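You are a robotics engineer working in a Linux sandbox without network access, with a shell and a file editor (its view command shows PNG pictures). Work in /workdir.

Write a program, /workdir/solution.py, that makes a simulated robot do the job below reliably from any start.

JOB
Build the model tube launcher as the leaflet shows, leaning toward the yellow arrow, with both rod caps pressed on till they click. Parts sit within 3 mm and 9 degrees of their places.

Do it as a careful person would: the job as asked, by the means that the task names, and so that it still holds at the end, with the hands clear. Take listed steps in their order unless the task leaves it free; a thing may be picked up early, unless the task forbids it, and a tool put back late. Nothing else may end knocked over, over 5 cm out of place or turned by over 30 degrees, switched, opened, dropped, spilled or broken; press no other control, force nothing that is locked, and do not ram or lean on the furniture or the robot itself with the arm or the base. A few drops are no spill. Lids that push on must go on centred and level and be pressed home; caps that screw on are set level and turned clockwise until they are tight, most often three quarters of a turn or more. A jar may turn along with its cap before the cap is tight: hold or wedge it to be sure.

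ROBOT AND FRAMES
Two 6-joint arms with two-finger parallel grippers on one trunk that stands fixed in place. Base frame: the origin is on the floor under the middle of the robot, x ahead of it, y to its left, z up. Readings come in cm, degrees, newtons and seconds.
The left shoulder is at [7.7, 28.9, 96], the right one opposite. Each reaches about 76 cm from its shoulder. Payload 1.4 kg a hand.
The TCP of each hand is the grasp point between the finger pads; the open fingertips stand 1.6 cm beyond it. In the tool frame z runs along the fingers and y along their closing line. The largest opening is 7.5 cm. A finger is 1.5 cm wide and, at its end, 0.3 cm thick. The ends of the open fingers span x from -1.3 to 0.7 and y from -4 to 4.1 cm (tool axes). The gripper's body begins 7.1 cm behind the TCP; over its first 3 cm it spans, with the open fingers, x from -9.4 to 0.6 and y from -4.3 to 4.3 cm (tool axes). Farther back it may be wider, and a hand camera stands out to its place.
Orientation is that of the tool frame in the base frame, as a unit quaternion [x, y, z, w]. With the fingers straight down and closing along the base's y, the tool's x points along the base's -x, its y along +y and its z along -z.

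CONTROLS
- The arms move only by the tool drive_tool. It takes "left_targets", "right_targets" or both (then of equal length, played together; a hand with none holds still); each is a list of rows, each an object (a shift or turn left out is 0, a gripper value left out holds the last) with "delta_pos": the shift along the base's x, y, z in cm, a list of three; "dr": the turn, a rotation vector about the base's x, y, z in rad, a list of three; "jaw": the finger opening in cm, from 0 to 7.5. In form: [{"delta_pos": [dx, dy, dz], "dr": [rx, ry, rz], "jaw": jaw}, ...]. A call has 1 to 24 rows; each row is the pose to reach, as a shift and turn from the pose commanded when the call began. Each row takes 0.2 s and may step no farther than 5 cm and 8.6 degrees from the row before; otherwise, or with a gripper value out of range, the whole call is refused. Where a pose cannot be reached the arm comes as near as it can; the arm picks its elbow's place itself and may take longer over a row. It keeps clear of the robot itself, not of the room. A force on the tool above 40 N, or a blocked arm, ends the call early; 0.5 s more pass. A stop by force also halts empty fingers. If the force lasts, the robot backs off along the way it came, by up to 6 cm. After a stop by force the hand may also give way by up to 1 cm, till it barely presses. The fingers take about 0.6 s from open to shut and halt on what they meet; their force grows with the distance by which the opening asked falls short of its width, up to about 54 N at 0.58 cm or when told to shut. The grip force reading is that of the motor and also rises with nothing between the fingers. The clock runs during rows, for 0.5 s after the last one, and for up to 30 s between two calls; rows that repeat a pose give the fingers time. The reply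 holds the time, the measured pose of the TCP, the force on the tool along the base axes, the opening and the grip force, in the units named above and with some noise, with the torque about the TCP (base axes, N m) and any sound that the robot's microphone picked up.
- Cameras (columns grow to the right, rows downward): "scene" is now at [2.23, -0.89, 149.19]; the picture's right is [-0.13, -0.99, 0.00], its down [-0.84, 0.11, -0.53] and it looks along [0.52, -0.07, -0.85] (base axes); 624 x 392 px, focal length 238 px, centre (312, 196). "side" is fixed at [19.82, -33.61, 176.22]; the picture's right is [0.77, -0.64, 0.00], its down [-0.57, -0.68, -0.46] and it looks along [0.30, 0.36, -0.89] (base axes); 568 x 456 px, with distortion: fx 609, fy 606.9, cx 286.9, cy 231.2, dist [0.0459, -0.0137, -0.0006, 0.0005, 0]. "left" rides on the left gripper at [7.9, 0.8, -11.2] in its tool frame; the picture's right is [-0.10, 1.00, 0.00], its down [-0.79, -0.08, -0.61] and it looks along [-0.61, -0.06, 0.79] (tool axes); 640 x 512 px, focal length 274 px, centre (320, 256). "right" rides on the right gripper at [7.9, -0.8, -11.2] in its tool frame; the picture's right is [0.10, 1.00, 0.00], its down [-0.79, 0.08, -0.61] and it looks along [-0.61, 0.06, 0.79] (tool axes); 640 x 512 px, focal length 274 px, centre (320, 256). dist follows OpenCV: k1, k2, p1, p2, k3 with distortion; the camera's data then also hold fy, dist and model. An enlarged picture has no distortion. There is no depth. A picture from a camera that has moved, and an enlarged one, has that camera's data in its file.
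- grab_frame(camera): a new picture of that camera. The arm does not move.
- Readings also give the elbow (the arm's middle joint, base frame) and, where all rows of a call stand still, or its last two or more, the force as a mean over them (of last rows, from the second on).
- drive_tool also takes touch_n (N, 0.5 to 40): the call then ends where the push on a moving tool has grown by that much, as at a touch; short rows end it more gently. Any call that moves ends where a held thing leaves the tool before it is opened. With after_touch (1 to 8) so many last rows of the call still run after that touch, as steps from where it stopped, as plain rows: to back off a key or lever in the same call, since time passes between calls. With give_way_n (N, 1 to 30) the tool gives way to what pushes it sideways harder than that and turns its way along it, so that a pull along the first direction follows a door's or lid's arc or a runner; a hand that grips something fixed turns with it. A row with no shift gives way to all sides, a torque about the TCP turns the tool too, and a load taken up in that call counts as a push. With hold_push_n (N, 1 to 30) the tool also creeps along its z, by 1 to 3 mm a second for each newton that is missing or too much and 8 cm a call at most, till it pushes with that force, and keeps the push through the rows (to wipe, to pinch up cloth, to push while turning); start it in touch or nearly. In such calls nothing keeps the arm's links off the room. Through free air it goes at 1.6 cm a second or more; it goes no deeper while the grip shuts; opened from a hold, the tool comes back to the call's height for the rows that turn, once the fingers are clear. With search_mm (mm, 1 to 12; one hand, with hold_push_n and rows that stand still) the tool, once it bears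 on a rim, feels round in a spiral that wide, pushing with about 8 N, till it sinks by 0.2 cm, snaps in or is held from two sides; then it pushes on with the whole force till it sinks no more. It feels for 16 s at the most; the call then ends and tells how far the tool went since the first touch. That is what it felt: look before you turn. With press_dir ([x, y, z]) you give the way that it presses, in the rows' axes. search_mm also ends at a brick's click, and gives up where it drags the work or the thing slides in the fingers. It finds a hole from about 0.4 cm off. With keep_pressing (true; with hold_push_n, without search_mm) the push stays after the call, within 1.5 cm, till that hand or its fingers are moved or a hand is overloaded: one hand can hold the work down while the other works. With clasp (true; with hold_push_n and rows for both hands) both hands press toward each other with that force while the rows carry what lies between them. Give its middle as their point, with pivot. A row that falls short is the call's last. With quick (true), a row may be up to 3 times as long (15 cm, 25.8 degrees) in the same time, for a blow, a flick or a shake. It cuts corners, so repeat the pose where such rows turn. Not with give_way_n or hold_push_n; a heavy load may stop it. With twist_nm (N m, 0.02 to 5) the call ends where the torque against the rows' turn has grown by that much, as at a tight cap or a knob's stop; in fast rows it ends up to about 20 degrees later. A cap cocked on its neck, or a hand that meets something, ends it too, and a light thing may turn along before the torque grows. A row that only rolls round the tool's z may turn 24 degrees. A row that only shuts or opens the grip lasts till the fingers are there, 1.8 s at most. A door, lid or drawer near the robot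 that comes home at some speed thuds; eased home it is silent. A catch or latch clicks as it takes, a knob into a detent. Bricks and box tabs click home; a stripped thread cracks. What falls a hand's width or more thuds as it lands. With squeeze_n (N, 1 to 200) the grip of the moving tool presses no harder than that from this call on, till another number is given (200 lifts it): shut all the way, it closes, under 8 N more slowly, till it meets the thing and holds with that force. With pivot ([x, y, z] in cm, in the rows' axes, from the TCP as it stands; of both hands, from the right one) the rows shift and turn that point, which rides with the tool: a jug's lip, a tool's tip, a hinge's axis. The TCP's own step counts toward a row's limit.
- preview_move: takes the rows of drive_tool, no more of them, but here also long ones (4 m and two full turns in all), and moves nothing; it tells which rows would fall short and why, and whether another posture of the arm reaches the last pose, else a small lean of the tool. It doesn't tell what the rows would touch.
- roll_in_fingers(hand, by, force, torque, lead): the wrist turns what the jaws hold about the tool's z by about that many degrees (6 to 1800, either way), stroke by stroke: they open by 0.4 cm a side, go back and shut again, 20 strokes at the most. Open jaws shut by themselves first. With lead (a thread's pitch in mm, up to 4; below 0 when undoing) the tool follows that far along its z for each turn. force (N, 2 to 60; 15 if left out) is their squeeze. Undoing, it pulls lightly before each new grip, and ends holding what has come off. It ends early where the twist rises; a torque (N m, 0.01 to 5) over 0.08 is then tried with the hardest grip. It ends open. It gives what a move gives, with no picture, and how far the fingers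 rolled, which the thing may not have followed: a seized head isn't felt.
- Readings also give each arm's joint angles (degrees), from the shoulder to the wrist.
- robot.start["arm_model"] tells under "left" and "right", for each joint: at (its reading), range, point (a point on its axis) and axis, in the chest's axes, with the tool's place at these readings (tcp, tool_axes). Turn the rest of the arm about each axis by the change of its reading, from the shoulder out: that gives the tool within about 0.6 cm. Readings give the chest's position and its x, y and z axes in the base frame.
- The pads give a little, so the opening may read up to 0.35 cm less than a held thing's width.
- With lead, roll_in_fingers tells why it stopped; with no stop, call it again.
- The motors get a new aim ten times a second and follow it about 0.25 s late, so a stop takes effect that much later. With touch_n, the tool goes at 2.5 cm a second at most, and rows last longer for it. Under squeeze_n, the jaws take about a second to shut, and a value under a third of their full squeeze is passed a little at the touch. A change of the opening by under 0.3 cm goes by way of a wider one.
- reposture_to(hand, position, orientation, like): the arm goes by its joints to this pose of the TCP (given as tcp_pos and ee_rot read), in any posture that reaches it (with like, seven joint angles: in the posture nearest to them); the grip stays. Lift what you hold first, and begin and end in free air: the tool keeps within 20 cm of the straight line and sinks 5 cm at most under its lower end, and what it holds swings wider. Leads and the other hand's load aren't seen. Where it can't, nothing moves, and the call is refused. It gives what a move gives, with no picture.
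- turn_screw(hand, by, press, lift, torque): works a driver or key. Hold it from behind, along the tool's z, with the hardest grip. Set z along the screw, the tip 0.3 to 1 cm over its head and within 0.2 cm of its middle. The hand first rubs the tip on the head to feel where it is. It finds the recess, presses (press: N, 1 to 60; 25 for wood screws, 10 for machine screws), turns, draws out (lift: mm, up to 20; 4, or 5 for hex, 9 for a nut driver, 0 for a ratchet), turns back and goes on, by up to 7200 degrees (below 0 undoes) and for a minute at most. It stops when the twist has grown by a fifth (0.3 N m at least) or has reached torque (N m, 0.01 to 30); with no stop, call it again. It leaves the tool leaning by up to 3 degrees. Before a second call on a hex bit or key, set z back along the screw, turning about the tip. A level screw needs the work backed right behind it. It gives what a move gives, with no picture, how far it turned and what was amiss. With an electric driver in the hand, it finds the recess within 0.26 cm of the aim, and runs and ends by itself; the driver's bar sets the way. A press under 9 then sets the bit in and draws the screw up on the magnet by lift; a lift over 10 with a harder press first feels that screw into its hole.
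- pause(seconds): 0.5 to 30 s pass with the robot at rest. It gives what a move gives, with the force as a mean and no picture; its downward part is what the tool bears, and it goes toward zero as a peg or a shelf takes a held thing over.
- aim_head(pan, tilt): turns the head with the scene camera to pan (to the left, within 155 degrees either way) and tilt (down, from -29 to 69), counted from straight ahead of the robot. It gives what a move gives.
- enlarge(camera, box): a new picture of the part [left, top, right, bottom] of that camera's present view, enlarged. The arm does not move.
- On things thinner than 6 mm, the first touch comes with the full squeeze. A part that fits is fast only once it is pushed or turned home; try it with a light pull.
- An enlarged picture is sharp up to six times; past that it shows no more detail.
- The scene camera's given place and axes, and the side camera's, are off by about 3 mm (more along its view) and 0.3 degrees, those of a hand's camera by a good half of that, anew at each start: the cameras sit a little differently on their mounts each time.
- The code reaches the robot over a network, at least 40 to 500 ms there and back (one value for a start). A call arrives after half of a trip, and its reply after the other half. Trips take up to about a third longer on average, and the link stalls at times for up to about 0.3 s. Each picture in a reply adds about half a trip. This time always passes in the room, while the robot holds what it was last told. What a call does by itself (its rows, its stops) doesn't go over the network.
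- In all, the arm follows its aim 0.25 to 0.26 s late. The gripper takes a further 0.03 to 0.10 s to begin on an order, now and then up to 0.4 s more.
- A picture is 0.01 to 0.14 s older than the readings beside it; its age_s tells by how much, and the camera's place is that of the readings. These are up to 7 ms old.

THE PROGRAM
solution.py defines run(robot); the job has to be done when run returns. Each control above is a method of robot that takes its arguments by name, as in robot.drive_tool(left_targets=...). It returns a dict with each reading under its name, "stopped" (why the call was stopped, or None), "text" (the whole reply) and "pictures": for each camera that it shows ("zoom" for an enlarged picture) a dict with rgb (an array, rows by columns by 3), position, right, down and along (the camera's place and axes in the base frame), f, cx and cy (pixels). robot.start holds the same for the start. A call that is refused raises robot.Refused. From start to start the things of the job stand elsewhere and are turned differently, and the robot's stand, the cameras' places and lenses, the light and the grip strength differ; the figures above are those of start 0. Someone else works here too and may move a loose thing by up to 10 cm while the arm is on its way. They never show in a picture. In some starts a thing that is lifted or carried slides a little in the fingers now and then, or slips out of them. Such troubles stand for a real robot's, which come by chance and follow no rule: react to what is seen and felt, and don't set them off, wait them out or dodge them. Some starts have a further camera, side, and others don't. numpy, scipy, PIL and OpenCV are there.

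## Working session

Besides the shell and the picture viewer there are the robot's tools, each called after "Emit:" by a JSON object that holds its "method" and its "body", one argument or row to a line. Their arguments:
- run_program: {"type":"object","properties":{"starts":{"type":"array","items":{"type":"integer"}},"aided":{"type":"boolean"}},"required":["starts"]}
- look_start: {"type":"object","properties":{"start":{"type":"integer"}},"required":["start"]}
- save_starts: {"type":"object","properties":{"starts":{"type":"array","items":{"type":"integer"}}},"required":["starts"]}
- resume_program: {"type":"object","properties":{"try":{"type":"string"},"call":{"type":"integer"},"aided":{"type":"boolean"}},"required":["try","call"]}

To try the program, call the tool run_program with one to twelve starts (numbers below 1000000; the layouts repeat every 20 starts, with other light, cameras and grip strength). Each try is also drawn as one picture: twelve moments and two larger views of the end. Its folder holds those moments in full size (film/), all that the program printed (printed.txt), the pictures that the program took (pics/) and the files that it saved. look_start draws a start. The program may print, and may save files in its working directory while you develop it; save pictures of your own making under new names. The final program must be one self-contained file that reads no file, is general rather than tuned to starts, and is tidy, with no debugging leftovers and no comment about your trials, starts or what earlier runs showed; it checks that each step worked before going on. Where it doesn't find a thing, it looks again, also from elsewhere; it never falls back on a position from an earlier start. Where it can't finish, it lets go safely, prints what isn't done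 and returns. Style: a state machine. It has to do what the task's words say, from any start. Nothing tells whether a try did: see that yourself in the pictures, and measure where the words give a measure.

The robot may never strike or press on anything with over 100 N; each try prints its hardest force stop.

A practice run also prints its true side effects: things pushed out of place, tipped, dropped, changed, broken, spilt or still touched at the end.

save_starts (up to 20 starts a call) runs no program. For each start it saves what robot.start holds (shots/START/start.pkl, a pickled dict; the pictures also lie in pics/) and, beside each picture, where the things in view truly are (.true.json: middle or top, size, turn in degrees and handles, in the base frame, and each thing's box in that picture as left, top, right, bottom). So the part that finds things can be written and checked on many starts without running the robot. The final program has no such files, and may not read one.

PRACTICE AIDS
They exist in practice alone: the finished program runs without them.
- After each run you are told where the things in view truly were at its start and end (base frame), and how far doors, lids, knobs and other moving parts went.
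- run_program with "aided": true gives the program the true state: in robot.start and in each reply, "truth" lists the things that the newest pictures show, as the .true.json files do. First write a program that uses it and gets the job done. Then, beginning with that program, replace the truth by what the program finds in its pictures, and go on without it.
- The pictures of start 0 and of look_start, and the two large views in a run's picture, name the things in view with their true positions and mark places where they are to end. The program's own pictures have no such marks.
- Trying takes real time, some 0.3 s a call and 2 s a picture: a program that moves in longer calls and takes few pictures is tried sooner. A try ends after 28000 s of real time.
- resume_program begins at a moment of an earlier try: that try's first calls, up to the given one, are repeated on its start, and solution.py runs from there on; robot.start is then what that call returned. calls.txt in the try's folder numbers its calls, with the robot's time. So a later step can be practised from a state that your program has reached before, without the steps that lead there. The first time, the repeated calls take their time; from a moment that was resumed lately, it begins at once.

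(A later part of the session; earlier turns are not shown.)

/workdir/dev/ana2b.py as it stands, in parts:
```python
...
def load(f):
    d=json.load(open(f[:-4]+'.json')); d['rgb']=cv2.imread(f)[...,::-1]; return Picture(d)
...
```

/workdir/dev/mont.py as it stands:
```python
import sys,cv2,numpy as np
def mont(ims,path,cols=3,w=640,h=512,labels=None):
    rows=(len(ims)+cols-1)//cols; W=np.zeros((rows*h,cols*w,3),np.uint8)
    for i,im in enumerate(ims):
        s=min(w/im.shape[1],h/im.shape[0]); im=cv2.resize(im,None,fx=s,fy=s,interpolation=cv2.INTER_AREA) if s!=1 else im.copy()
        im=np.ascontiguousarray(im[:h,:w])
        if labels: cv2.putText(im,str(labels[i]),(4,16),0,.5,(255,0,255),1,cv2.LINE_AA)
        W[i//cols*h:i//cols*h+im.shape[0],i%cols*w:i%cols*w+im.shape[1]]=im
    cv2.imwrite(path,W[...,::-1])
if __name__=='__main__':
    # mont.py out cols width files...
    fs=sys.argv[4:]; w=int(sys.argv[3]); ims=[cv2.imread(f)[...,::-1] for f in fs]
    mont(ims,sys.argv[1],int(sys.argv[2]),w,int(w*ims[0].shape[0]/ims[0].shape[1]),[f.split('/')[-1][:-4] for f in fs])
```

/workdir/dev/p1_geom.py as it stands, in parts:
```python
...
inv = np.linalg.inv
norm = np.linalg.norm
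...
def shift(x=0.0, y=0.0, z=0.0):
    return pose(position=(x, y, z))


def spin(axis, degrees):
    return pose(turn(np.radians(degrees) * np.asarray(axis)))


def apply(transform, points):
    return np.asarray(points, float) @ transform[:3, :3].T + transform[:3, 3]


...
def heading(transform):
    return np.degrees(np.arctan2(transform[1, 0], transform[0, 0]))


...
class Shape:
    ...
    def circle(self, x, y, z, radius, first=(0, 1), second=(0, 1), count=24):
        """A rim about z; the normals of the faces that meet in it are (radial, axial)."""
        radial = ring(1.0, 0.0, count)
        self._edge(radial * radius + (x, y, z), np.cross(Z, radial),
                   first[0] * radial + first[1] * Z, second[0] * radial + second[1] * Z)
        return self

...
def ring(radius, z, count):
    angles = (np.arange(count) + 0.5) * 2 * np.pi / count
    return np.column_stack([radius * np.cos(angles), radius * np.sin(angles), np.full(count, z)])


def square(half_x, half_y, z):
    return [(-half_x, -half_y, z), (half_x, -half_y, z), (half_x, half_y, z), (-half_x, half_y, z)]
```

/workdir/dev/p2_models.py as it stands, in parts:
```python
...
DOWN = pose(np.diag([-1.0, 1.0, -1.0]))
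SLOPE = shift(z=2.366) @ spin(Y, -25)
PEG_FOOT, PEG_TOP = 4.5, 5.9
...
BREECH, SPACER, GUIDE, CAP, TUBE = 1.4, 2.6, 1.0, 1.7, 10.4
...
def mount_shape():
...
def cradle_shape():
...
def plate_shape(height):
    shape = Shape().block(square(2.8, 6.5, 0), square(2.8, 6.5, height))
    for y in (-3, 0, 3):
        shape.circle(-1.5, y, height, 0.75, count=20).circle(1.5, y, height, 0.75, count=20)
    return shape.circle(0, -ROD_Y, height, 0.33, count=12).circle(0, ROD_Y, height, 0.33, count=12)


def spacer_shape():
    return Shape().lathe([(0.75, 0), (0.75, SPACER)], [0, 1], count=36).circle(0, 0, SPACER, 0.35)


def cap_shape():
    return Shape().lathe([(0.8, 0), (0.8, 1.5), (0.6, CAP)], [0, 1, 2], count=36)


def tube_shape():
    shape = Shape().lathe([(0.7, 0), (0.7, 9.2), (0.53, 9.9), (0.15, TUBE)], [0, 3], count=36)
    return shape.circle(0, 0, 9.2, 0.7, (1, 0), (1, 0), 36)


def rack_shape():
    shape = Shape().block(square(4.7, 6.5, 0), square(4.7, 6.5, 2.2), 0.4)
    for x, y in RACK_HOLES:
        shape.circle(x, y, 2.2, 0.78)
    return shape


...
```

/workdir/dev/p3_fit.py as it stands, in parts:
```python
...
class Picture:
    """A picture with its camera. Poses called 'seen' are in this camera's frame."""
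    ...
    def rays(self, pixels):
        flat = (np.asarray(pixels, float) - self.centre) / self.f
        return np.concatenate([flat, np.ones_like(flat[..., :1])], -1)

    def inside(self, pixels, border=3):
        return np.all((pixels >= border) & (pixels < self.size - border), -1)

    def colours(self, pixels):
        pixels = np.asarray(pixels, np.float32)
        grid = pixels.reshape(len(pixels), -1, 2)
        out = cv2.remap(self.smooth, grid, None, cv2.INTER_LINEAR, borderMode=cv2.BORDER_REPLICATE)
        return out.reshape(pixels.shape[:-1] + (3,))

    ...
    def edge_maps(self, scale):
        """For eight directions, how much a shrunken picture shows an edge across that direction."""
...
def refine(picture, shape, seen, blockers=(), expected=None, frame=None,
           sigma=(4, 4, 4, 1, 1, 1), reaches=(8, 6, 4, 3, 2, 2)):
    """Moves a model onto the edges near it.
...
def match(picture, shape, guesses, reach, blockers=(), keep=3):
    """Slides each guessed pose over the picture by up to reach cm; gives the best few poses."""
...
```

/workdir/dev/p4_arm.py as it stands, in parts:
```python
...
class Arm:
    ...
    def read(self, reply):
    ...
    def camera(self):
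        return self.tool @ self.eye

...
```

Emit:
{"method": "run_program", "body": {
  "starts": [0,3,5,8]
}}

```text
start 0: the program ran to its end; ended at 8 s after 7 calls; force stops 0; side effects: none; picture: runs/011_start0/film.png
truly, at the start (base frame, cm): launcher cradle middle [59.6, 22.0, 78.4], turned -90.0 degrees; breech plate middle [51.9, 22.0, 75.5], turned -90.0 degrees; spacer middle [44.0, -10.0, 76.1], turned -90.0 degrees; spacer middle [44.0, -15.5, 76.1], turned -90.0 degrees; guide plate middle [43.1, 22.0, 75.3], turned -90.0 degrees; red launch tube middle [58.0, -12.0, 80.3], turned -90.0 degrees; blue launch tube middle [58.0, -21.6, 80.3], turned -90.0 degrees; red launch tube middle [58.0, -16.8, 80.3], turned -90.0 degrees; blue launch tube middle [52.0, -16.8, 80.3], turned -90.0 degrees; red launch tube middle [52.0, -12.0, 80.3], turned -90.0 degrees; blue launch tube middle [52.0, -21.6, 80.3], turned -90.0 degrees; rod cap middle [44.0, -21.0, 75.6], turned -90.0 degrees; rod cap middle [44.0, -26.5, 75.6], turned -90.0 degrees; launcher mount middle [48.5, 3.0, 77.7], turned -90.0 degrees; launcher board middle [51.5, 3.0, 75.5], turned -90.0 degrees; teal t-shirt middle [44.8, -40.5, 76.2], its own corners (two of the hem, then the upper outer ends) [[49.9, -38.2, 74.3], [44.4, -41.1, 74.2], [41.6, -34.3, 74.1], [49.2, -52.0, 74.1]], the middle of its top edge [40.3, -44.0, 74.2], 22% lying open
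truly, at the end (base frame, cm): launcher cradle middle [59.6, 22.0, 78.4], turned -90.0 degrees; breech plate middle [51.9, 22.0, 75.5], turned -90.0 degrees; spacer middle [44.0, -10.0, 76.1], turned -90.0 degrees; spacer middle [44.0, -15.5, 76.1], turned -90.0 degrees; guide plate middle [43.1, 22.0, 75.3], turned -90.0 degrees; red launch tube middle [58.0, -12.0, 80.3], turned -90.0 degrees; blue launch tube middle [58.0, -21.6, 80.3], turned -90.0 degrees; red launch tube middle [58.0, -16.8, 80.3], turned -90.0 degrees; blue launch tube middle [52.0, -16.8, 80.3], turned -90.0 degrees; red launch tube middle [52.0, -12.0, 80.3], turned -90.0 degrees; blue launch tube middle [52.0, -21.6, 80.3], turned -90.0 degrees; rod cap middle [44.0, -21.0, 75.6], turned -90.0 degrees; rod cap middle [44.0, -26.5, 75.6], turned -90.0 degrees; teal t-shirt middle [44.8, -40.5, 76.2], its own corners (two of the hem, then the upper outer ends) [[49.9, -38.2, 74.3], [44.4, -41.1, 74.2], [41.6, -34.3, 74.1], [49.2, -52.0, 74.1]], the middle of its top edge [40.3, -44.0, 74.2], 22% lying open; orange t-shirt middle [46.7, 46.5, 76.5], its own corners (two of the hem, then the upper outer ends) [[45.2, 42.7, 74.2], [50.2, 46.7, 77.9], [57.4, 48.7, 75.8], [36.2, 41.3, 74.1]], the middle of its top edge [52.0, 58.4, 74.5], 22% lying open

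start 3: the program ran to its end; ended at 11 s after 7 calls; force stops 0; side effects: none; picture: runs/011_start3/film.png
truly, at the start (base frame, cm): launcher cradle middle [59.6, 22.0, 78.4], turned -90.0 degrees; breech plate middle [51.9, 22.0, 75.5], turned -90.0 degrees; spacer middle [44.0, -10.0, 76.1], turned -90.0 degrees; spacer middle [44.0, -15.5, 76.1], turned -90.0 degrees; guide plate middle [43.1, 22.0, 75.3], turned -90.0 degrees; red launch tube middle [58.0, -12.0, 80.3], turned -90.0 degrees; blue launch tube middle [58.0, -21.6, 80.3], turned -90.0 degrees; red launch tube middle [58.0, -16.8, 80.3], turned -90.0 degrees; blue launch tube middle [52.0, -16.8, 80.3], turned -90.0 degrees; red launch tube middle [52.0, -12.0, 80.3], turned -90.0 degrees; blue launch tube middle [52.0, -21.6, 80.3], turned -90.0 degrees; rod cap middle [44.0, -21.0, 75.6], turned -90.0 degrees; rod cap middle [44.0, -26.5, 75.6], turned -90.0 degrees; teal t-shirt middle [44.8, -40.5, 76.2], its own corners (two of the hem, then the upper outer ends) [[49.9, -38.2, 74.3], [44.4, -41.1, 74.2], [41.6, -34.3, 74.1], [49.2, -52.0, 74.1]], the middle of its top edge [40.3, -44.0, 74.2], 22% lying open; launcher mount middle [48.5, 3.0, 77.7], turned -90.0 degrees; launcher board middle [51.5, 3.0, 75.5], turned -90.0 degrees
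truly, at the end (base frame, cm): launcher cradle middle [59.6, 22.0, 78.4], turned -90.0 degrees; breech plate middle [51.9, 22.0, 75.5], turned -90.0 degrees; spacer middle [44.0, -10.0, 76.1], turned -90.0 degrees; spacer middle [44.0, -15.5, 76.1], turned -90.0 degrees; guide plate middle [43.1, 22.0, 75.3], turned -90.0 degrees; red launch tube middle [58.0, -12.0, 80.3], turned -90.0 degrees; blue launch tube middle [58.0, -21.6, 80.3], turned -90.0 degrees; red launch tube middle [58.0, -16.8, 80.3], turned -90.0 degrees; blue launch tube middle [52.0, -16.8, 80.3], turned -90.0 degrees; red launch tube middle [52.0, -12.0, 80.3], turned -90.0 degrees; blue launch tube middle [52.0, -21.6, 80.3], turned -90.0 degrees; rod cap middle [44.0, -21.0, 75.6], turned -90.0 degrees; rod cap middle [44.0, -26.5, 75.6], turned -90.0 degrees; teal t-shirt middle [44.8, -40.5, 76.2], its own corners (two of the hem, then the upper outer ends) [[49.9, -38.2, 74.3], [44.4, -41.1, 74.2], [41.6, -34.3, 74.1], [49.2, -52.0, 74.1]], the middle of its top edge [40.3, -44.0, 74.2], 22% lying open; orange t-shirt middle [46.7, 46.5, 76.5], its own corners (two of the hem, then the upper outer ends) [[45.2, 42.7, 74.2], [50.2, 46.7, 77.9], [57.4, 48.7, 75.8], [36.2, 41.3, 74.1]], the middle of its top edge [52.0, 58.4, 74.5], 22% lying open

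start 5: the program ran to its end; ended at 8 s after 7 calls; force stops 0; side effects: none; picture: runs/011_start5/film.png
truly, at the start (base frame, cm): launcher cradle middle [59.6, 22.0, 78.4], turned -90.0 degrees; breech plate middle [51.9, 22.0, 75.5], turned -90.0 degrees; spacer middle [44.0, -10.0, 76.1], turned -90.0 degrees; spacer middle [44.0, -15.5, 76.1], turned -90.0 degrees; guide plate middle [43.1, 22.0, 75.3], turned -90.0 degrees; red launch tube middle [58.0, -12.0, 80.3], turned -90.0 degrees; blue launch tube middle [58.0, -21.6, 80.3], turned -90.0 degrees; red launch tube middle [58.0, -16.8, 80.3], turned -90.0 degrees; blue launch tube middle [52.0, -16.8, 80.3], turned -90.0 degrees; red launch tube middle [52.0, -12.0, 80.3], turned -90.0 degrees; blue launch tube middle [52.0, -21.6, 80.3], turned -90.0 degrees; rod cap middle [44.0, -21.0, 75.6], turned -90.0 degrees; rod cap middle [44.0, -26.5, 75.6], turned -90.0 degrees; launcher mount middle [48.5, 3.0, 77.7], turned -90.0 degrees; teal t-shirt middle [44.8, -40.5, 76.2], its own corners (two of the hem, then the upper outer ends) [[49.9, -38.2, 74.3], [44.4, -41.1, 74.2], [41.6, -34.3, 74.1], [49.2, -52.0, 74.1]], the middle of its top edge [40.3, -44.0, 74.2], 22% lying open; launcher board middle [51.5, 3.0, 75.5], turned -90.0 degrees
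truly, at the end (base frame, cm): launcher cradle middle [59.6, 22.0, 78.4], turned -90.0 degrees; breech plate middle [51.9, 22.0, 75.5], turned -90.0 degrees; spacer middle [44.0, -10.0, 76.1], turned -90.0 degrees; spacer middle [44.0, -15.5, 76.1], turned -90.0 degrees; guide plate middle [43.1, 22.0, 75.3], turned -90.0 degrees; red launch tube middle [58.0, -12.0, 80.3], turned -90.0 degrees; blue launch tube middle [58.0, -21.6, 80.3], turned -90.0 degrees; red launch tube middle [58.0, -16.8, 80.3], turned -90.0 degrees; blue launch tube middle [52.0, -16.8, 80.3], turned -90.0 degrees; red launch tube middle [52.0, -12.0, 80.3], turned -90.0 degrees; blue launch tube middle [52.0, -21.6, 80.3], turned -90.0 degrees; rod cap middle [44.0, -21.0, 75.6], turned -90.0 degrees; rod cap middle [44.0, -26.5, 75.6], turned -90.0 degrees; teal t-shirt middle [44.8, -40.5, 76.2], its own corners (two of the hem, then the upper outer ends) [[49.9, -38.2, 74.3], [44.4, -41.1, 74.2], [41.6, -34.3, 74.1], [49.2, -52.0, 74.1]], the middle of its top edge [40.3, -44.0, 74.2], 22% lying open; orange t-shirt middle [46.7, 46.5, 76.5], its own corners (two of the hem, then the upper outer ends) [[45.2, 42.7, 74.2], [50.2, 46.7, 77.9], [57.4, 48.7, 75.8], [36.2, 41.3, 74.1]], the middle of its top edge [52.0, 58.4, 74.5], 22% lying open

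start 8: the program ran to its end; ended at 8 s after 7 calls; force stops 0; side effects: none; picture: runs/011_start8/film.png
truly, at the start (base frame, cm): launcher cradle middle [59.6, 22.0, 78.4], turned -90.0 degrees; breech plate middle [51.9, 22.0, 75.5], turned -90.0 degrees; spacer middle [44.0, -10.0, 76.1], turned -90.0 degrees; spacer middle [44.0, -15.5, 76.1], turned -90.0 degrees; guide plate middle [43.1, 22.0, 75.3], turned -90.0 degrees; red launch tube middle [58.0, -12.0, 80.3], turned -90.0 degrees; blue launch tube middle [58.0, -21.6, 80.3], turned -90.0 degrees; red launch tube middle [58.0, -16.8, 80.3], turned -90.0 degrees; blue launch tube middle [52.0, -16.8, 80.3], turned -90.0 degrees; red launch tube middle [52.0, -12.0, 80.3], turned -90.0 degrees; blue launch tube middle [52.0, -21.6, 80.3], turned -90.0 degrees; rod cap middle [44.0, -21.0, 75.6], turned -90.0 degrees; rod cap middle [44.0, -26.5, 75.6], turned -90.0 degrees; launcher mount middle [48.5, 3.0, 77.7], turned -90.0 degrees; launcher board middle [51.5, 3.0, 75.5], turned -90.0 degrees; teal t-shirt middle [44.8, -40.5, 76.2], its own corners (two of the hem, then the upper outer ends) [[49.9, -38.2, 74.3], [44.4, -41.1, 74.2], [41.6, -34.3, 74.1], [49.2, -52.0, 74.1]], the middle of its top edge [40.3, -44.0, 74.2], 22% lying open
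truly, at the end (base frame, cm): launcher cradle middle [59.6, 22.0, 78.4], turned -90.0 degrees; breech plate middle [51.9, 22.0, 75.5], turned -90.0 degrees; spacer middle [44.0, -10.0, 76.1], turned -90.0 degrees; spacer middle [44.0, -15.5, 76.1], turned -90.0 degrees; guide plate middle [43.1, 22.0, 75.3], turned -90.0 degrees; red launch tube middle [58.0, -12.0, 80.3], turned -90.0 degrees; blue launch tube middle [58.0, -21.6, 80.3], turned -90.0 degrees; red launch tube middle [58.0, -16.8, 80.3], turned -90.0 degrees; blue launch tube middle [52.0, -16.8, 80.3], turned -90.0 degrees; red launch tube middle [52.0, -12.0, 80.3], turned -90.0 degrees; blue launch tube middle [52.0, -21.6, 80.3], turned -90.0 degrees; rod cap middle [44.0, -21.0, 75.6], turned -90.0 degrees; rod cap middle [44.0, -26.5, 75.6], turned -90.0 degrees; orange t-shirt middle [46.7, 46.5, 76.5], its own corners (two of the hem, then the upper outer ends) [[45.2, 42.7, 74.2], [50.2, 46.7, 77.9], [57.4, 48.7, 75.8], [36.2, 41.3, 74.1]], the middle of its top edge [52.0, 58.4, 74.5], 22% lying open; teal t-shirt middle [44.8, -40.5, 76.2], its own corners (two of the hem, then the upper outer ends) [[49.9, -38.2, 74.3], [44.4, -41.1, 74.2], [41.6, -34.3, 74.1], [49.2, -52.0, 74.1]], the middle of its top edge [40.3, -44.0, 74.2], 22% lying open
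```

```bash
cd /workdir; python3 dev/mont.py pics/m0.png 3 560 $(for s in 0 3 5 8; do ls runs/011_start$s/pics/*zoom.png; done)
```

```text
(no output)
```

View /workdir/pics/m0.png

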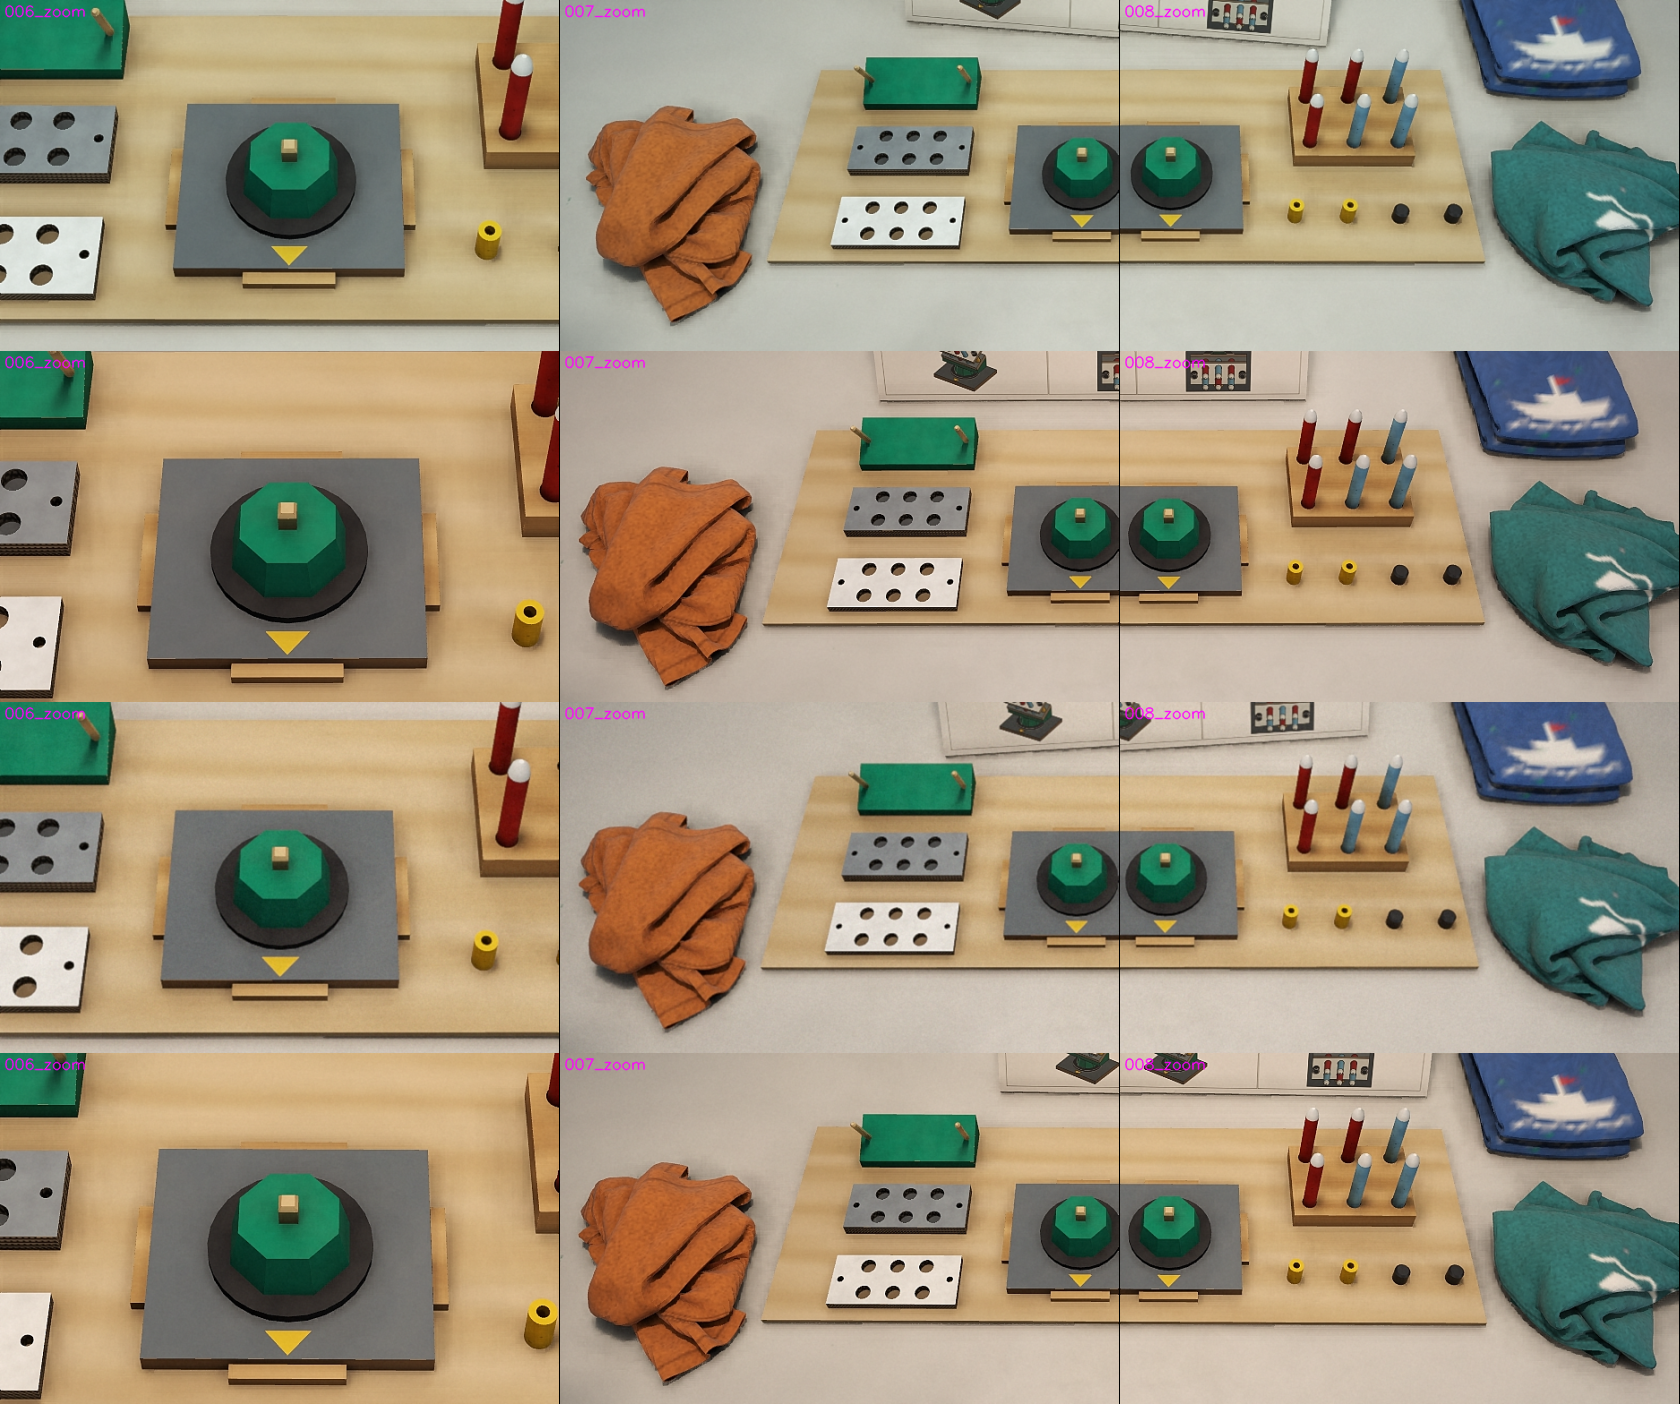

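```bash
cd /workdir/dev; cat > p5_find.py <<'EOF'
# ---------------------------------------------------------------- finding things on the table

class Kind:
    """A sort of part: its model, its colour and points that show it, and how it is gripped.

    Grips are poses of the tool in the part's frame; width is what the fingers then span.
    """

    def __init__(self, name, shape, colour, marks, grips=(), width=0.0, symmetry=360):
        self.name, self.shape, self.colour, self.marks = name, shape, colour, np.array(marks, float)
        self.grips, self.width, self.symmetry = grips, width, symmetry
        self.round = symmetry == 0
        self.size = np.ptp(shape.point[:, :2], axis=0).min()
        self.height = shape.point[:, 2].max()


def grip(yaw, lean, height):
    """Fingers from above, leaning toward their camera, that pinch a part's axis at this height."""
    return shift(z=height) @ spin(Z, yaw) @ spin(Y, -lean) @ DOWN @ shift(0.25, 0, -1.0)


def plate_kind(name, height, colour):
    marks = [(x, y, height) for x in (-2, 0, 2) for y in (-4.6, -1.5, 1.5, 4.6)]
    return Kind(name, plate_shape(height), colour, marks, [grip(yaw, 15, 0.95) for yaw in (-90, 90)], 5.6, 180)


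def tube_kind(colour):
    return Kind(colour + ' tube', tube_shape(), colour, [(0, 0, z) for z in (6.5, 7.0, 7.5, 8.0)],
                [grip(0, 30, 8.0)], 1.4, 0)


MOUNT = Kind('mount', mount_shape(), 'green', ring(2.0, PEG_FOOT, 8))
RACK = Kind('rack', rack_shape(), 'wood', square(4.2, 2.4, 2.2), symmetry=180)
CRADLE = Kind('cradle', cradle_shape(), 'green', apply(SLOPE, square(1.8, 4, 0) + square(1, 2, 0)),
              [grip(yaw, 20, 1.0) for yaw in (-90, 90)], 5.0)
BREECH_PLATE = plate_kind('breech plate', BREECH, 'grey')
GUIDE_PLATE = plate_kind('guide plate', GUIDE, 'white')
SPACERS = Kind('spacer', spacer_shape(), 'yellow', [(0, 0, z) for z in (0.6, 0.9, 1.2)],
               [grip(0, 25, 1.7)], 1.5, 0)
CAPS = Kind('rod cap', cap_shape(), 'black', np.vstack([ring(0.4, 0.4, 4), ring(0.4, 1.4, 4)]),
            [grip(0, 25, 1.15)], 1.6, 0)
RED_TUBE, BLUE_TUBE = tube_kind('red'), tube_kind('blue')


def painted(picture, rgb, colour):
    """Which of these colours of the picture count as the named one."""
    r, g, b = np.moveaxis(rgb, -1, 0)
    level = (r + g + b) / np.percentile(picture.smooth[::8, ::8].sum(2), 65)
    neutral = (r < 1.35 * b) & (b < 1.45 * r)
    return {'green': (g > 1.6 * r + 5) & (g > b),
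            'yellow': (b < 0.42 * g) & (g > 0.62 * r) & (level > 0.15),
            'red': r > 2.5 * g + 10,
            'blue': (b > 1.15 * r + 5) & (b > 0.95 * g),
            'wood': (r > 1.3 * b) & (r > g) & (g > 1.1 * b),
            'black': (level < 0.4) & (r < 1.8 * b + 10) & (g < 1.6 * r + 5),
            'white': neutral & (level > 0.92),
            'grey': neutral & (level > 0.35) & (level < 0.92)}[colour]


def shows(picture, points, colour):
    """The share of these points (camera's frame) that have the named colour."""
    pixels = picture.pixels(points)
    return (painted(picture, picture.colours(pixels), colour) & picture.inside(pixels)).mean()


def on_level(picture, pixel, level):
    """The point at this height that a pixel shows."""
    ray = picture.camera[:3, :3] @ picture.rays(pixel)
    return picture.camera[:3, 3] + ray * (level - picture.camera[2, 3]) / min(ray[2], -0.05)


def likely_spots(picture, kind, level, count):
    """Points at this height where the picture has the kind's colour and many edges."""
    distance = norm(on_level(picture, picture.centre, level) - picture.camera[:3, 3])
    size = min(kind.size, 6) * picture.f / distance
    edges = np.max(picture.edge_maps(1), axis=0).clip(0)
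    colour = painted(picture, picture.smooth, kind.colour).astype(np.float32)
    cue = cv2.GaussianBlur(colour, (0, 0), size / 3) ** 2 * cv2.GaussianBlur(edges, (0, 0), size / 2)
    for _ in range(count):
        v, u = np.unravel_index(cue.argmax(), cue.shape)
        if cue[v, u] < 0.003:
            return
        cv2.circle(cue, (int(u), int(v)), int(size) + 1, 0, -1)
        yield on_level(picture, (u, v), level)


def standing(picture, kind, level, level_doubt=0.15):
    """The places where the picture shows this kind of part standing at this height, best first."""
    back, middle = inv(picture.camera), kind.marks.mean(0)
    yaws = [0] if kind.round else np.arange(0, kind.symmetry, 10)
    found = []
    for spot in likely_spots(picture, kind, level + middle[2], 12):
        guesses = [back @ shift(*spot) @ spin(Z, yaw) @ shift(*-middle) for yaw in yaws]
        for seen in match(picture, kind.shape, guesses, min(kind.size / 2, 3.5), keep=4):
            spot = on_level(picture, picture.pixels(apply(seen, middle)), level + middle[2])
            guess = back @ shift(*spot) @ spin(Z, heading(picture.camera @ seen)) @ shift(*-middle)
            fit = refine(picture, kind.shape, guess, sigma=(0.3, 0.3, 0.1 if kind.round else 10, 2, 2, level_doubt),
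                         reaches=(5, 4, 3, 2, 2))
            whole = picture.inside(picture.pixels(apply(fit.seen, kind.shape.point))).mean() > 0.95
            if whole and fit.share > 0.5 and shows(picture, apply(fit.seen, kind.marks), kind.colour) > 0.6:
                found.append((fit.share, picture.camera @ fit.seen))
    return distinct(found, kind.size)


def distinct(found, distance):
    """Of (merit, place) pairs, the best at each spot, best first."""
    kept = []
    for merit, place in sorted(found, key=lambda item: -item[0]):
        if all(norm(place[:3, 3] - other[:3, 3]) > distance for _, other in kept):
            kept.append((merit, place))
    return kept


def upright(place):
    return shift(*place[:3, 3]) @ spin(Z, heading(place))


EOF
cat > t_find.py <<'EOF'
import pickle,time,sys
for f in('p1_geom','p2_models','p3_fit','p4_arm','p5_find'): exec(open(f+'.py').read())
for s in(0,3,5,8):
    D=pickle.load(open(f'../runs/011_start{s}/exp.pkl','rb')); P=[Picture(z) for z in D['zoom']]; F=Picture(D['full'])
    def rep(n,res,t): print(s,n,'%.1fs'%(time.time()-t),[(round(float(m),2),*p[:3,3].round(1).tolist(),round(float(heading(p)))) for m,p in res])
    t=time.time(); rep('full',standing(F,MOUNT,72,5),t)
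    t=time.time(); r=standing(P[0],MOUNT,75,3); rep('mount',r,t); lv=r[0][1][2,3]
    for k in(CRADLE,BREECH_PLATE,GUIDE_PLATE,SPACERS,CAPS,RACK):
        t=time.time(); rep(k.name,standing(P[1],k,lv)+standing(P[2],k,lv),t)
EOF
python3 t_find.py
```

```text
0 full 1.6s [(0.83, 49.0, 2.8, 74.7, 0)]
0 mount 0.6s [(0.94, 48.9, 2.8, 74.9, 0)]
0 cradle 2.8s [(0.9, 60.9, 21.8, 74.8, 0)]
0 breech plate 1.4s [(0.99, 52.3, 21.8, 74.8, 0)]
0 guide plate 1.4s [(0.98, 43.5, 21.8, 74.8, 0)]
0 spacer 0.1s [(1.0, 44.4, -15.7, 74.8, 0), (1.0, 44.4, -10.2, 74.8, 0)]
0 rod cap 0.3s [(0.51, 45.2, 2.1, 74.9, 0), (0.84, 44.4, -21.2, 74.8, 0), (0.78, 44.4, -26.7, 74.8, 0)]
0 rack 1.5s [(0.8, 55.3, -17.0, 74.9, 0)]
3 full 2.1s [(0.86, 47.7, 2.9, 74.7, 0)]
3 mount 0.7s [(0.93, 47.7, 2.9, 74.6, 0)]
3 cradle 3.1s [(0.93, 59.7, 22.0, 74.6, 0)]
3 breech plate 1.4s [(0.99, 51.1, 22.0, 74.6, 0)]
3 guide plate 1.8s [(0.98, 42.3, 21.9, 74.6, 0)]
3 spacer 0.2s [(0.99, 43.3, -10.1, 74.6, 0), (0.99, 43.3, -15.6, 74.6, 0)]
3 rod cap 0.4s [(0.57, 71.2, 18.8, 74.6, 0), (0.84, 43.3, -21.1, 74.6, 0), (0.81, 43.3, -26.5, 74.6, 0), (0.52, 72.6, -33.8, 74.6, 0)]
3 rack 1.9s [(0.83, 54.2, -16.8, 74.6, 0)]
5 full 2.2s [(0.81, 48.8, 3.4, 74.2, 0)]
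5 mount 0.6s [(0.94, 48.6, 3.4, 74.5, 0)]
5 cradle 3.1s [(0.91, 60.6, 22.5, 74.4, 0)]
5 breech plate 2.0s [(0.99, 52.0, 22.4, 74.4, 0)]
5 guide plate 1.9s [(0.97, 43.1, 22.4, 74.5, 0)]
5 spacer 0.2s [(1.0, 44.1, -9.6, 74.5, 0), (0.97, 44.1, -15.1, 74.5, 0)]
5 rod cap 0.4s [(0.82, 44.2, -20.6, 74.5, 0), (0.79, 44.2, -26.1, 74.5, 0)]
5 rack 1.8s [(0.82, 55.1, -16.4, 74.5, 0)]
8 full 1.5s [(0.84, 47.9, 2.9, 75.1, 0)]
8 mount 0.5s [(0.93, 47.8, 2.9, 75.2, 0)]
8 cradle 2.5s [(0.92, 59.9, 21.8, 75.2, 0)]
8 breech plate 1.3s [(0.99, 51.3, 21.9, 75.2, 180)]
8 guide plate 1.2s [(0.99, 42.5, 21.9, 75.2, 0)]
8 spacer 0.1s [(1.0, 43.3, -10.1, 75.2, 0), (1.0, 43.2, -15.6, 75.2, 0)]
8 rod cap 0.3s [(0.56, 72.2, 3.7, 75.2, 0), (0.51, 44.1, 2.3, 75.2, 0), (0.87, 43.2, -21.1, 75.2, 0), (0.81, 43.2, -26.6, 75.2, 0), (0.57, 72.9, -33.7, 75.2, 0), (0.52, 72.3, 3.7, 75.2, 0)]
8 rack 1.2s [(0.84, 54.2, -16.9, 75.2, 0)]
```

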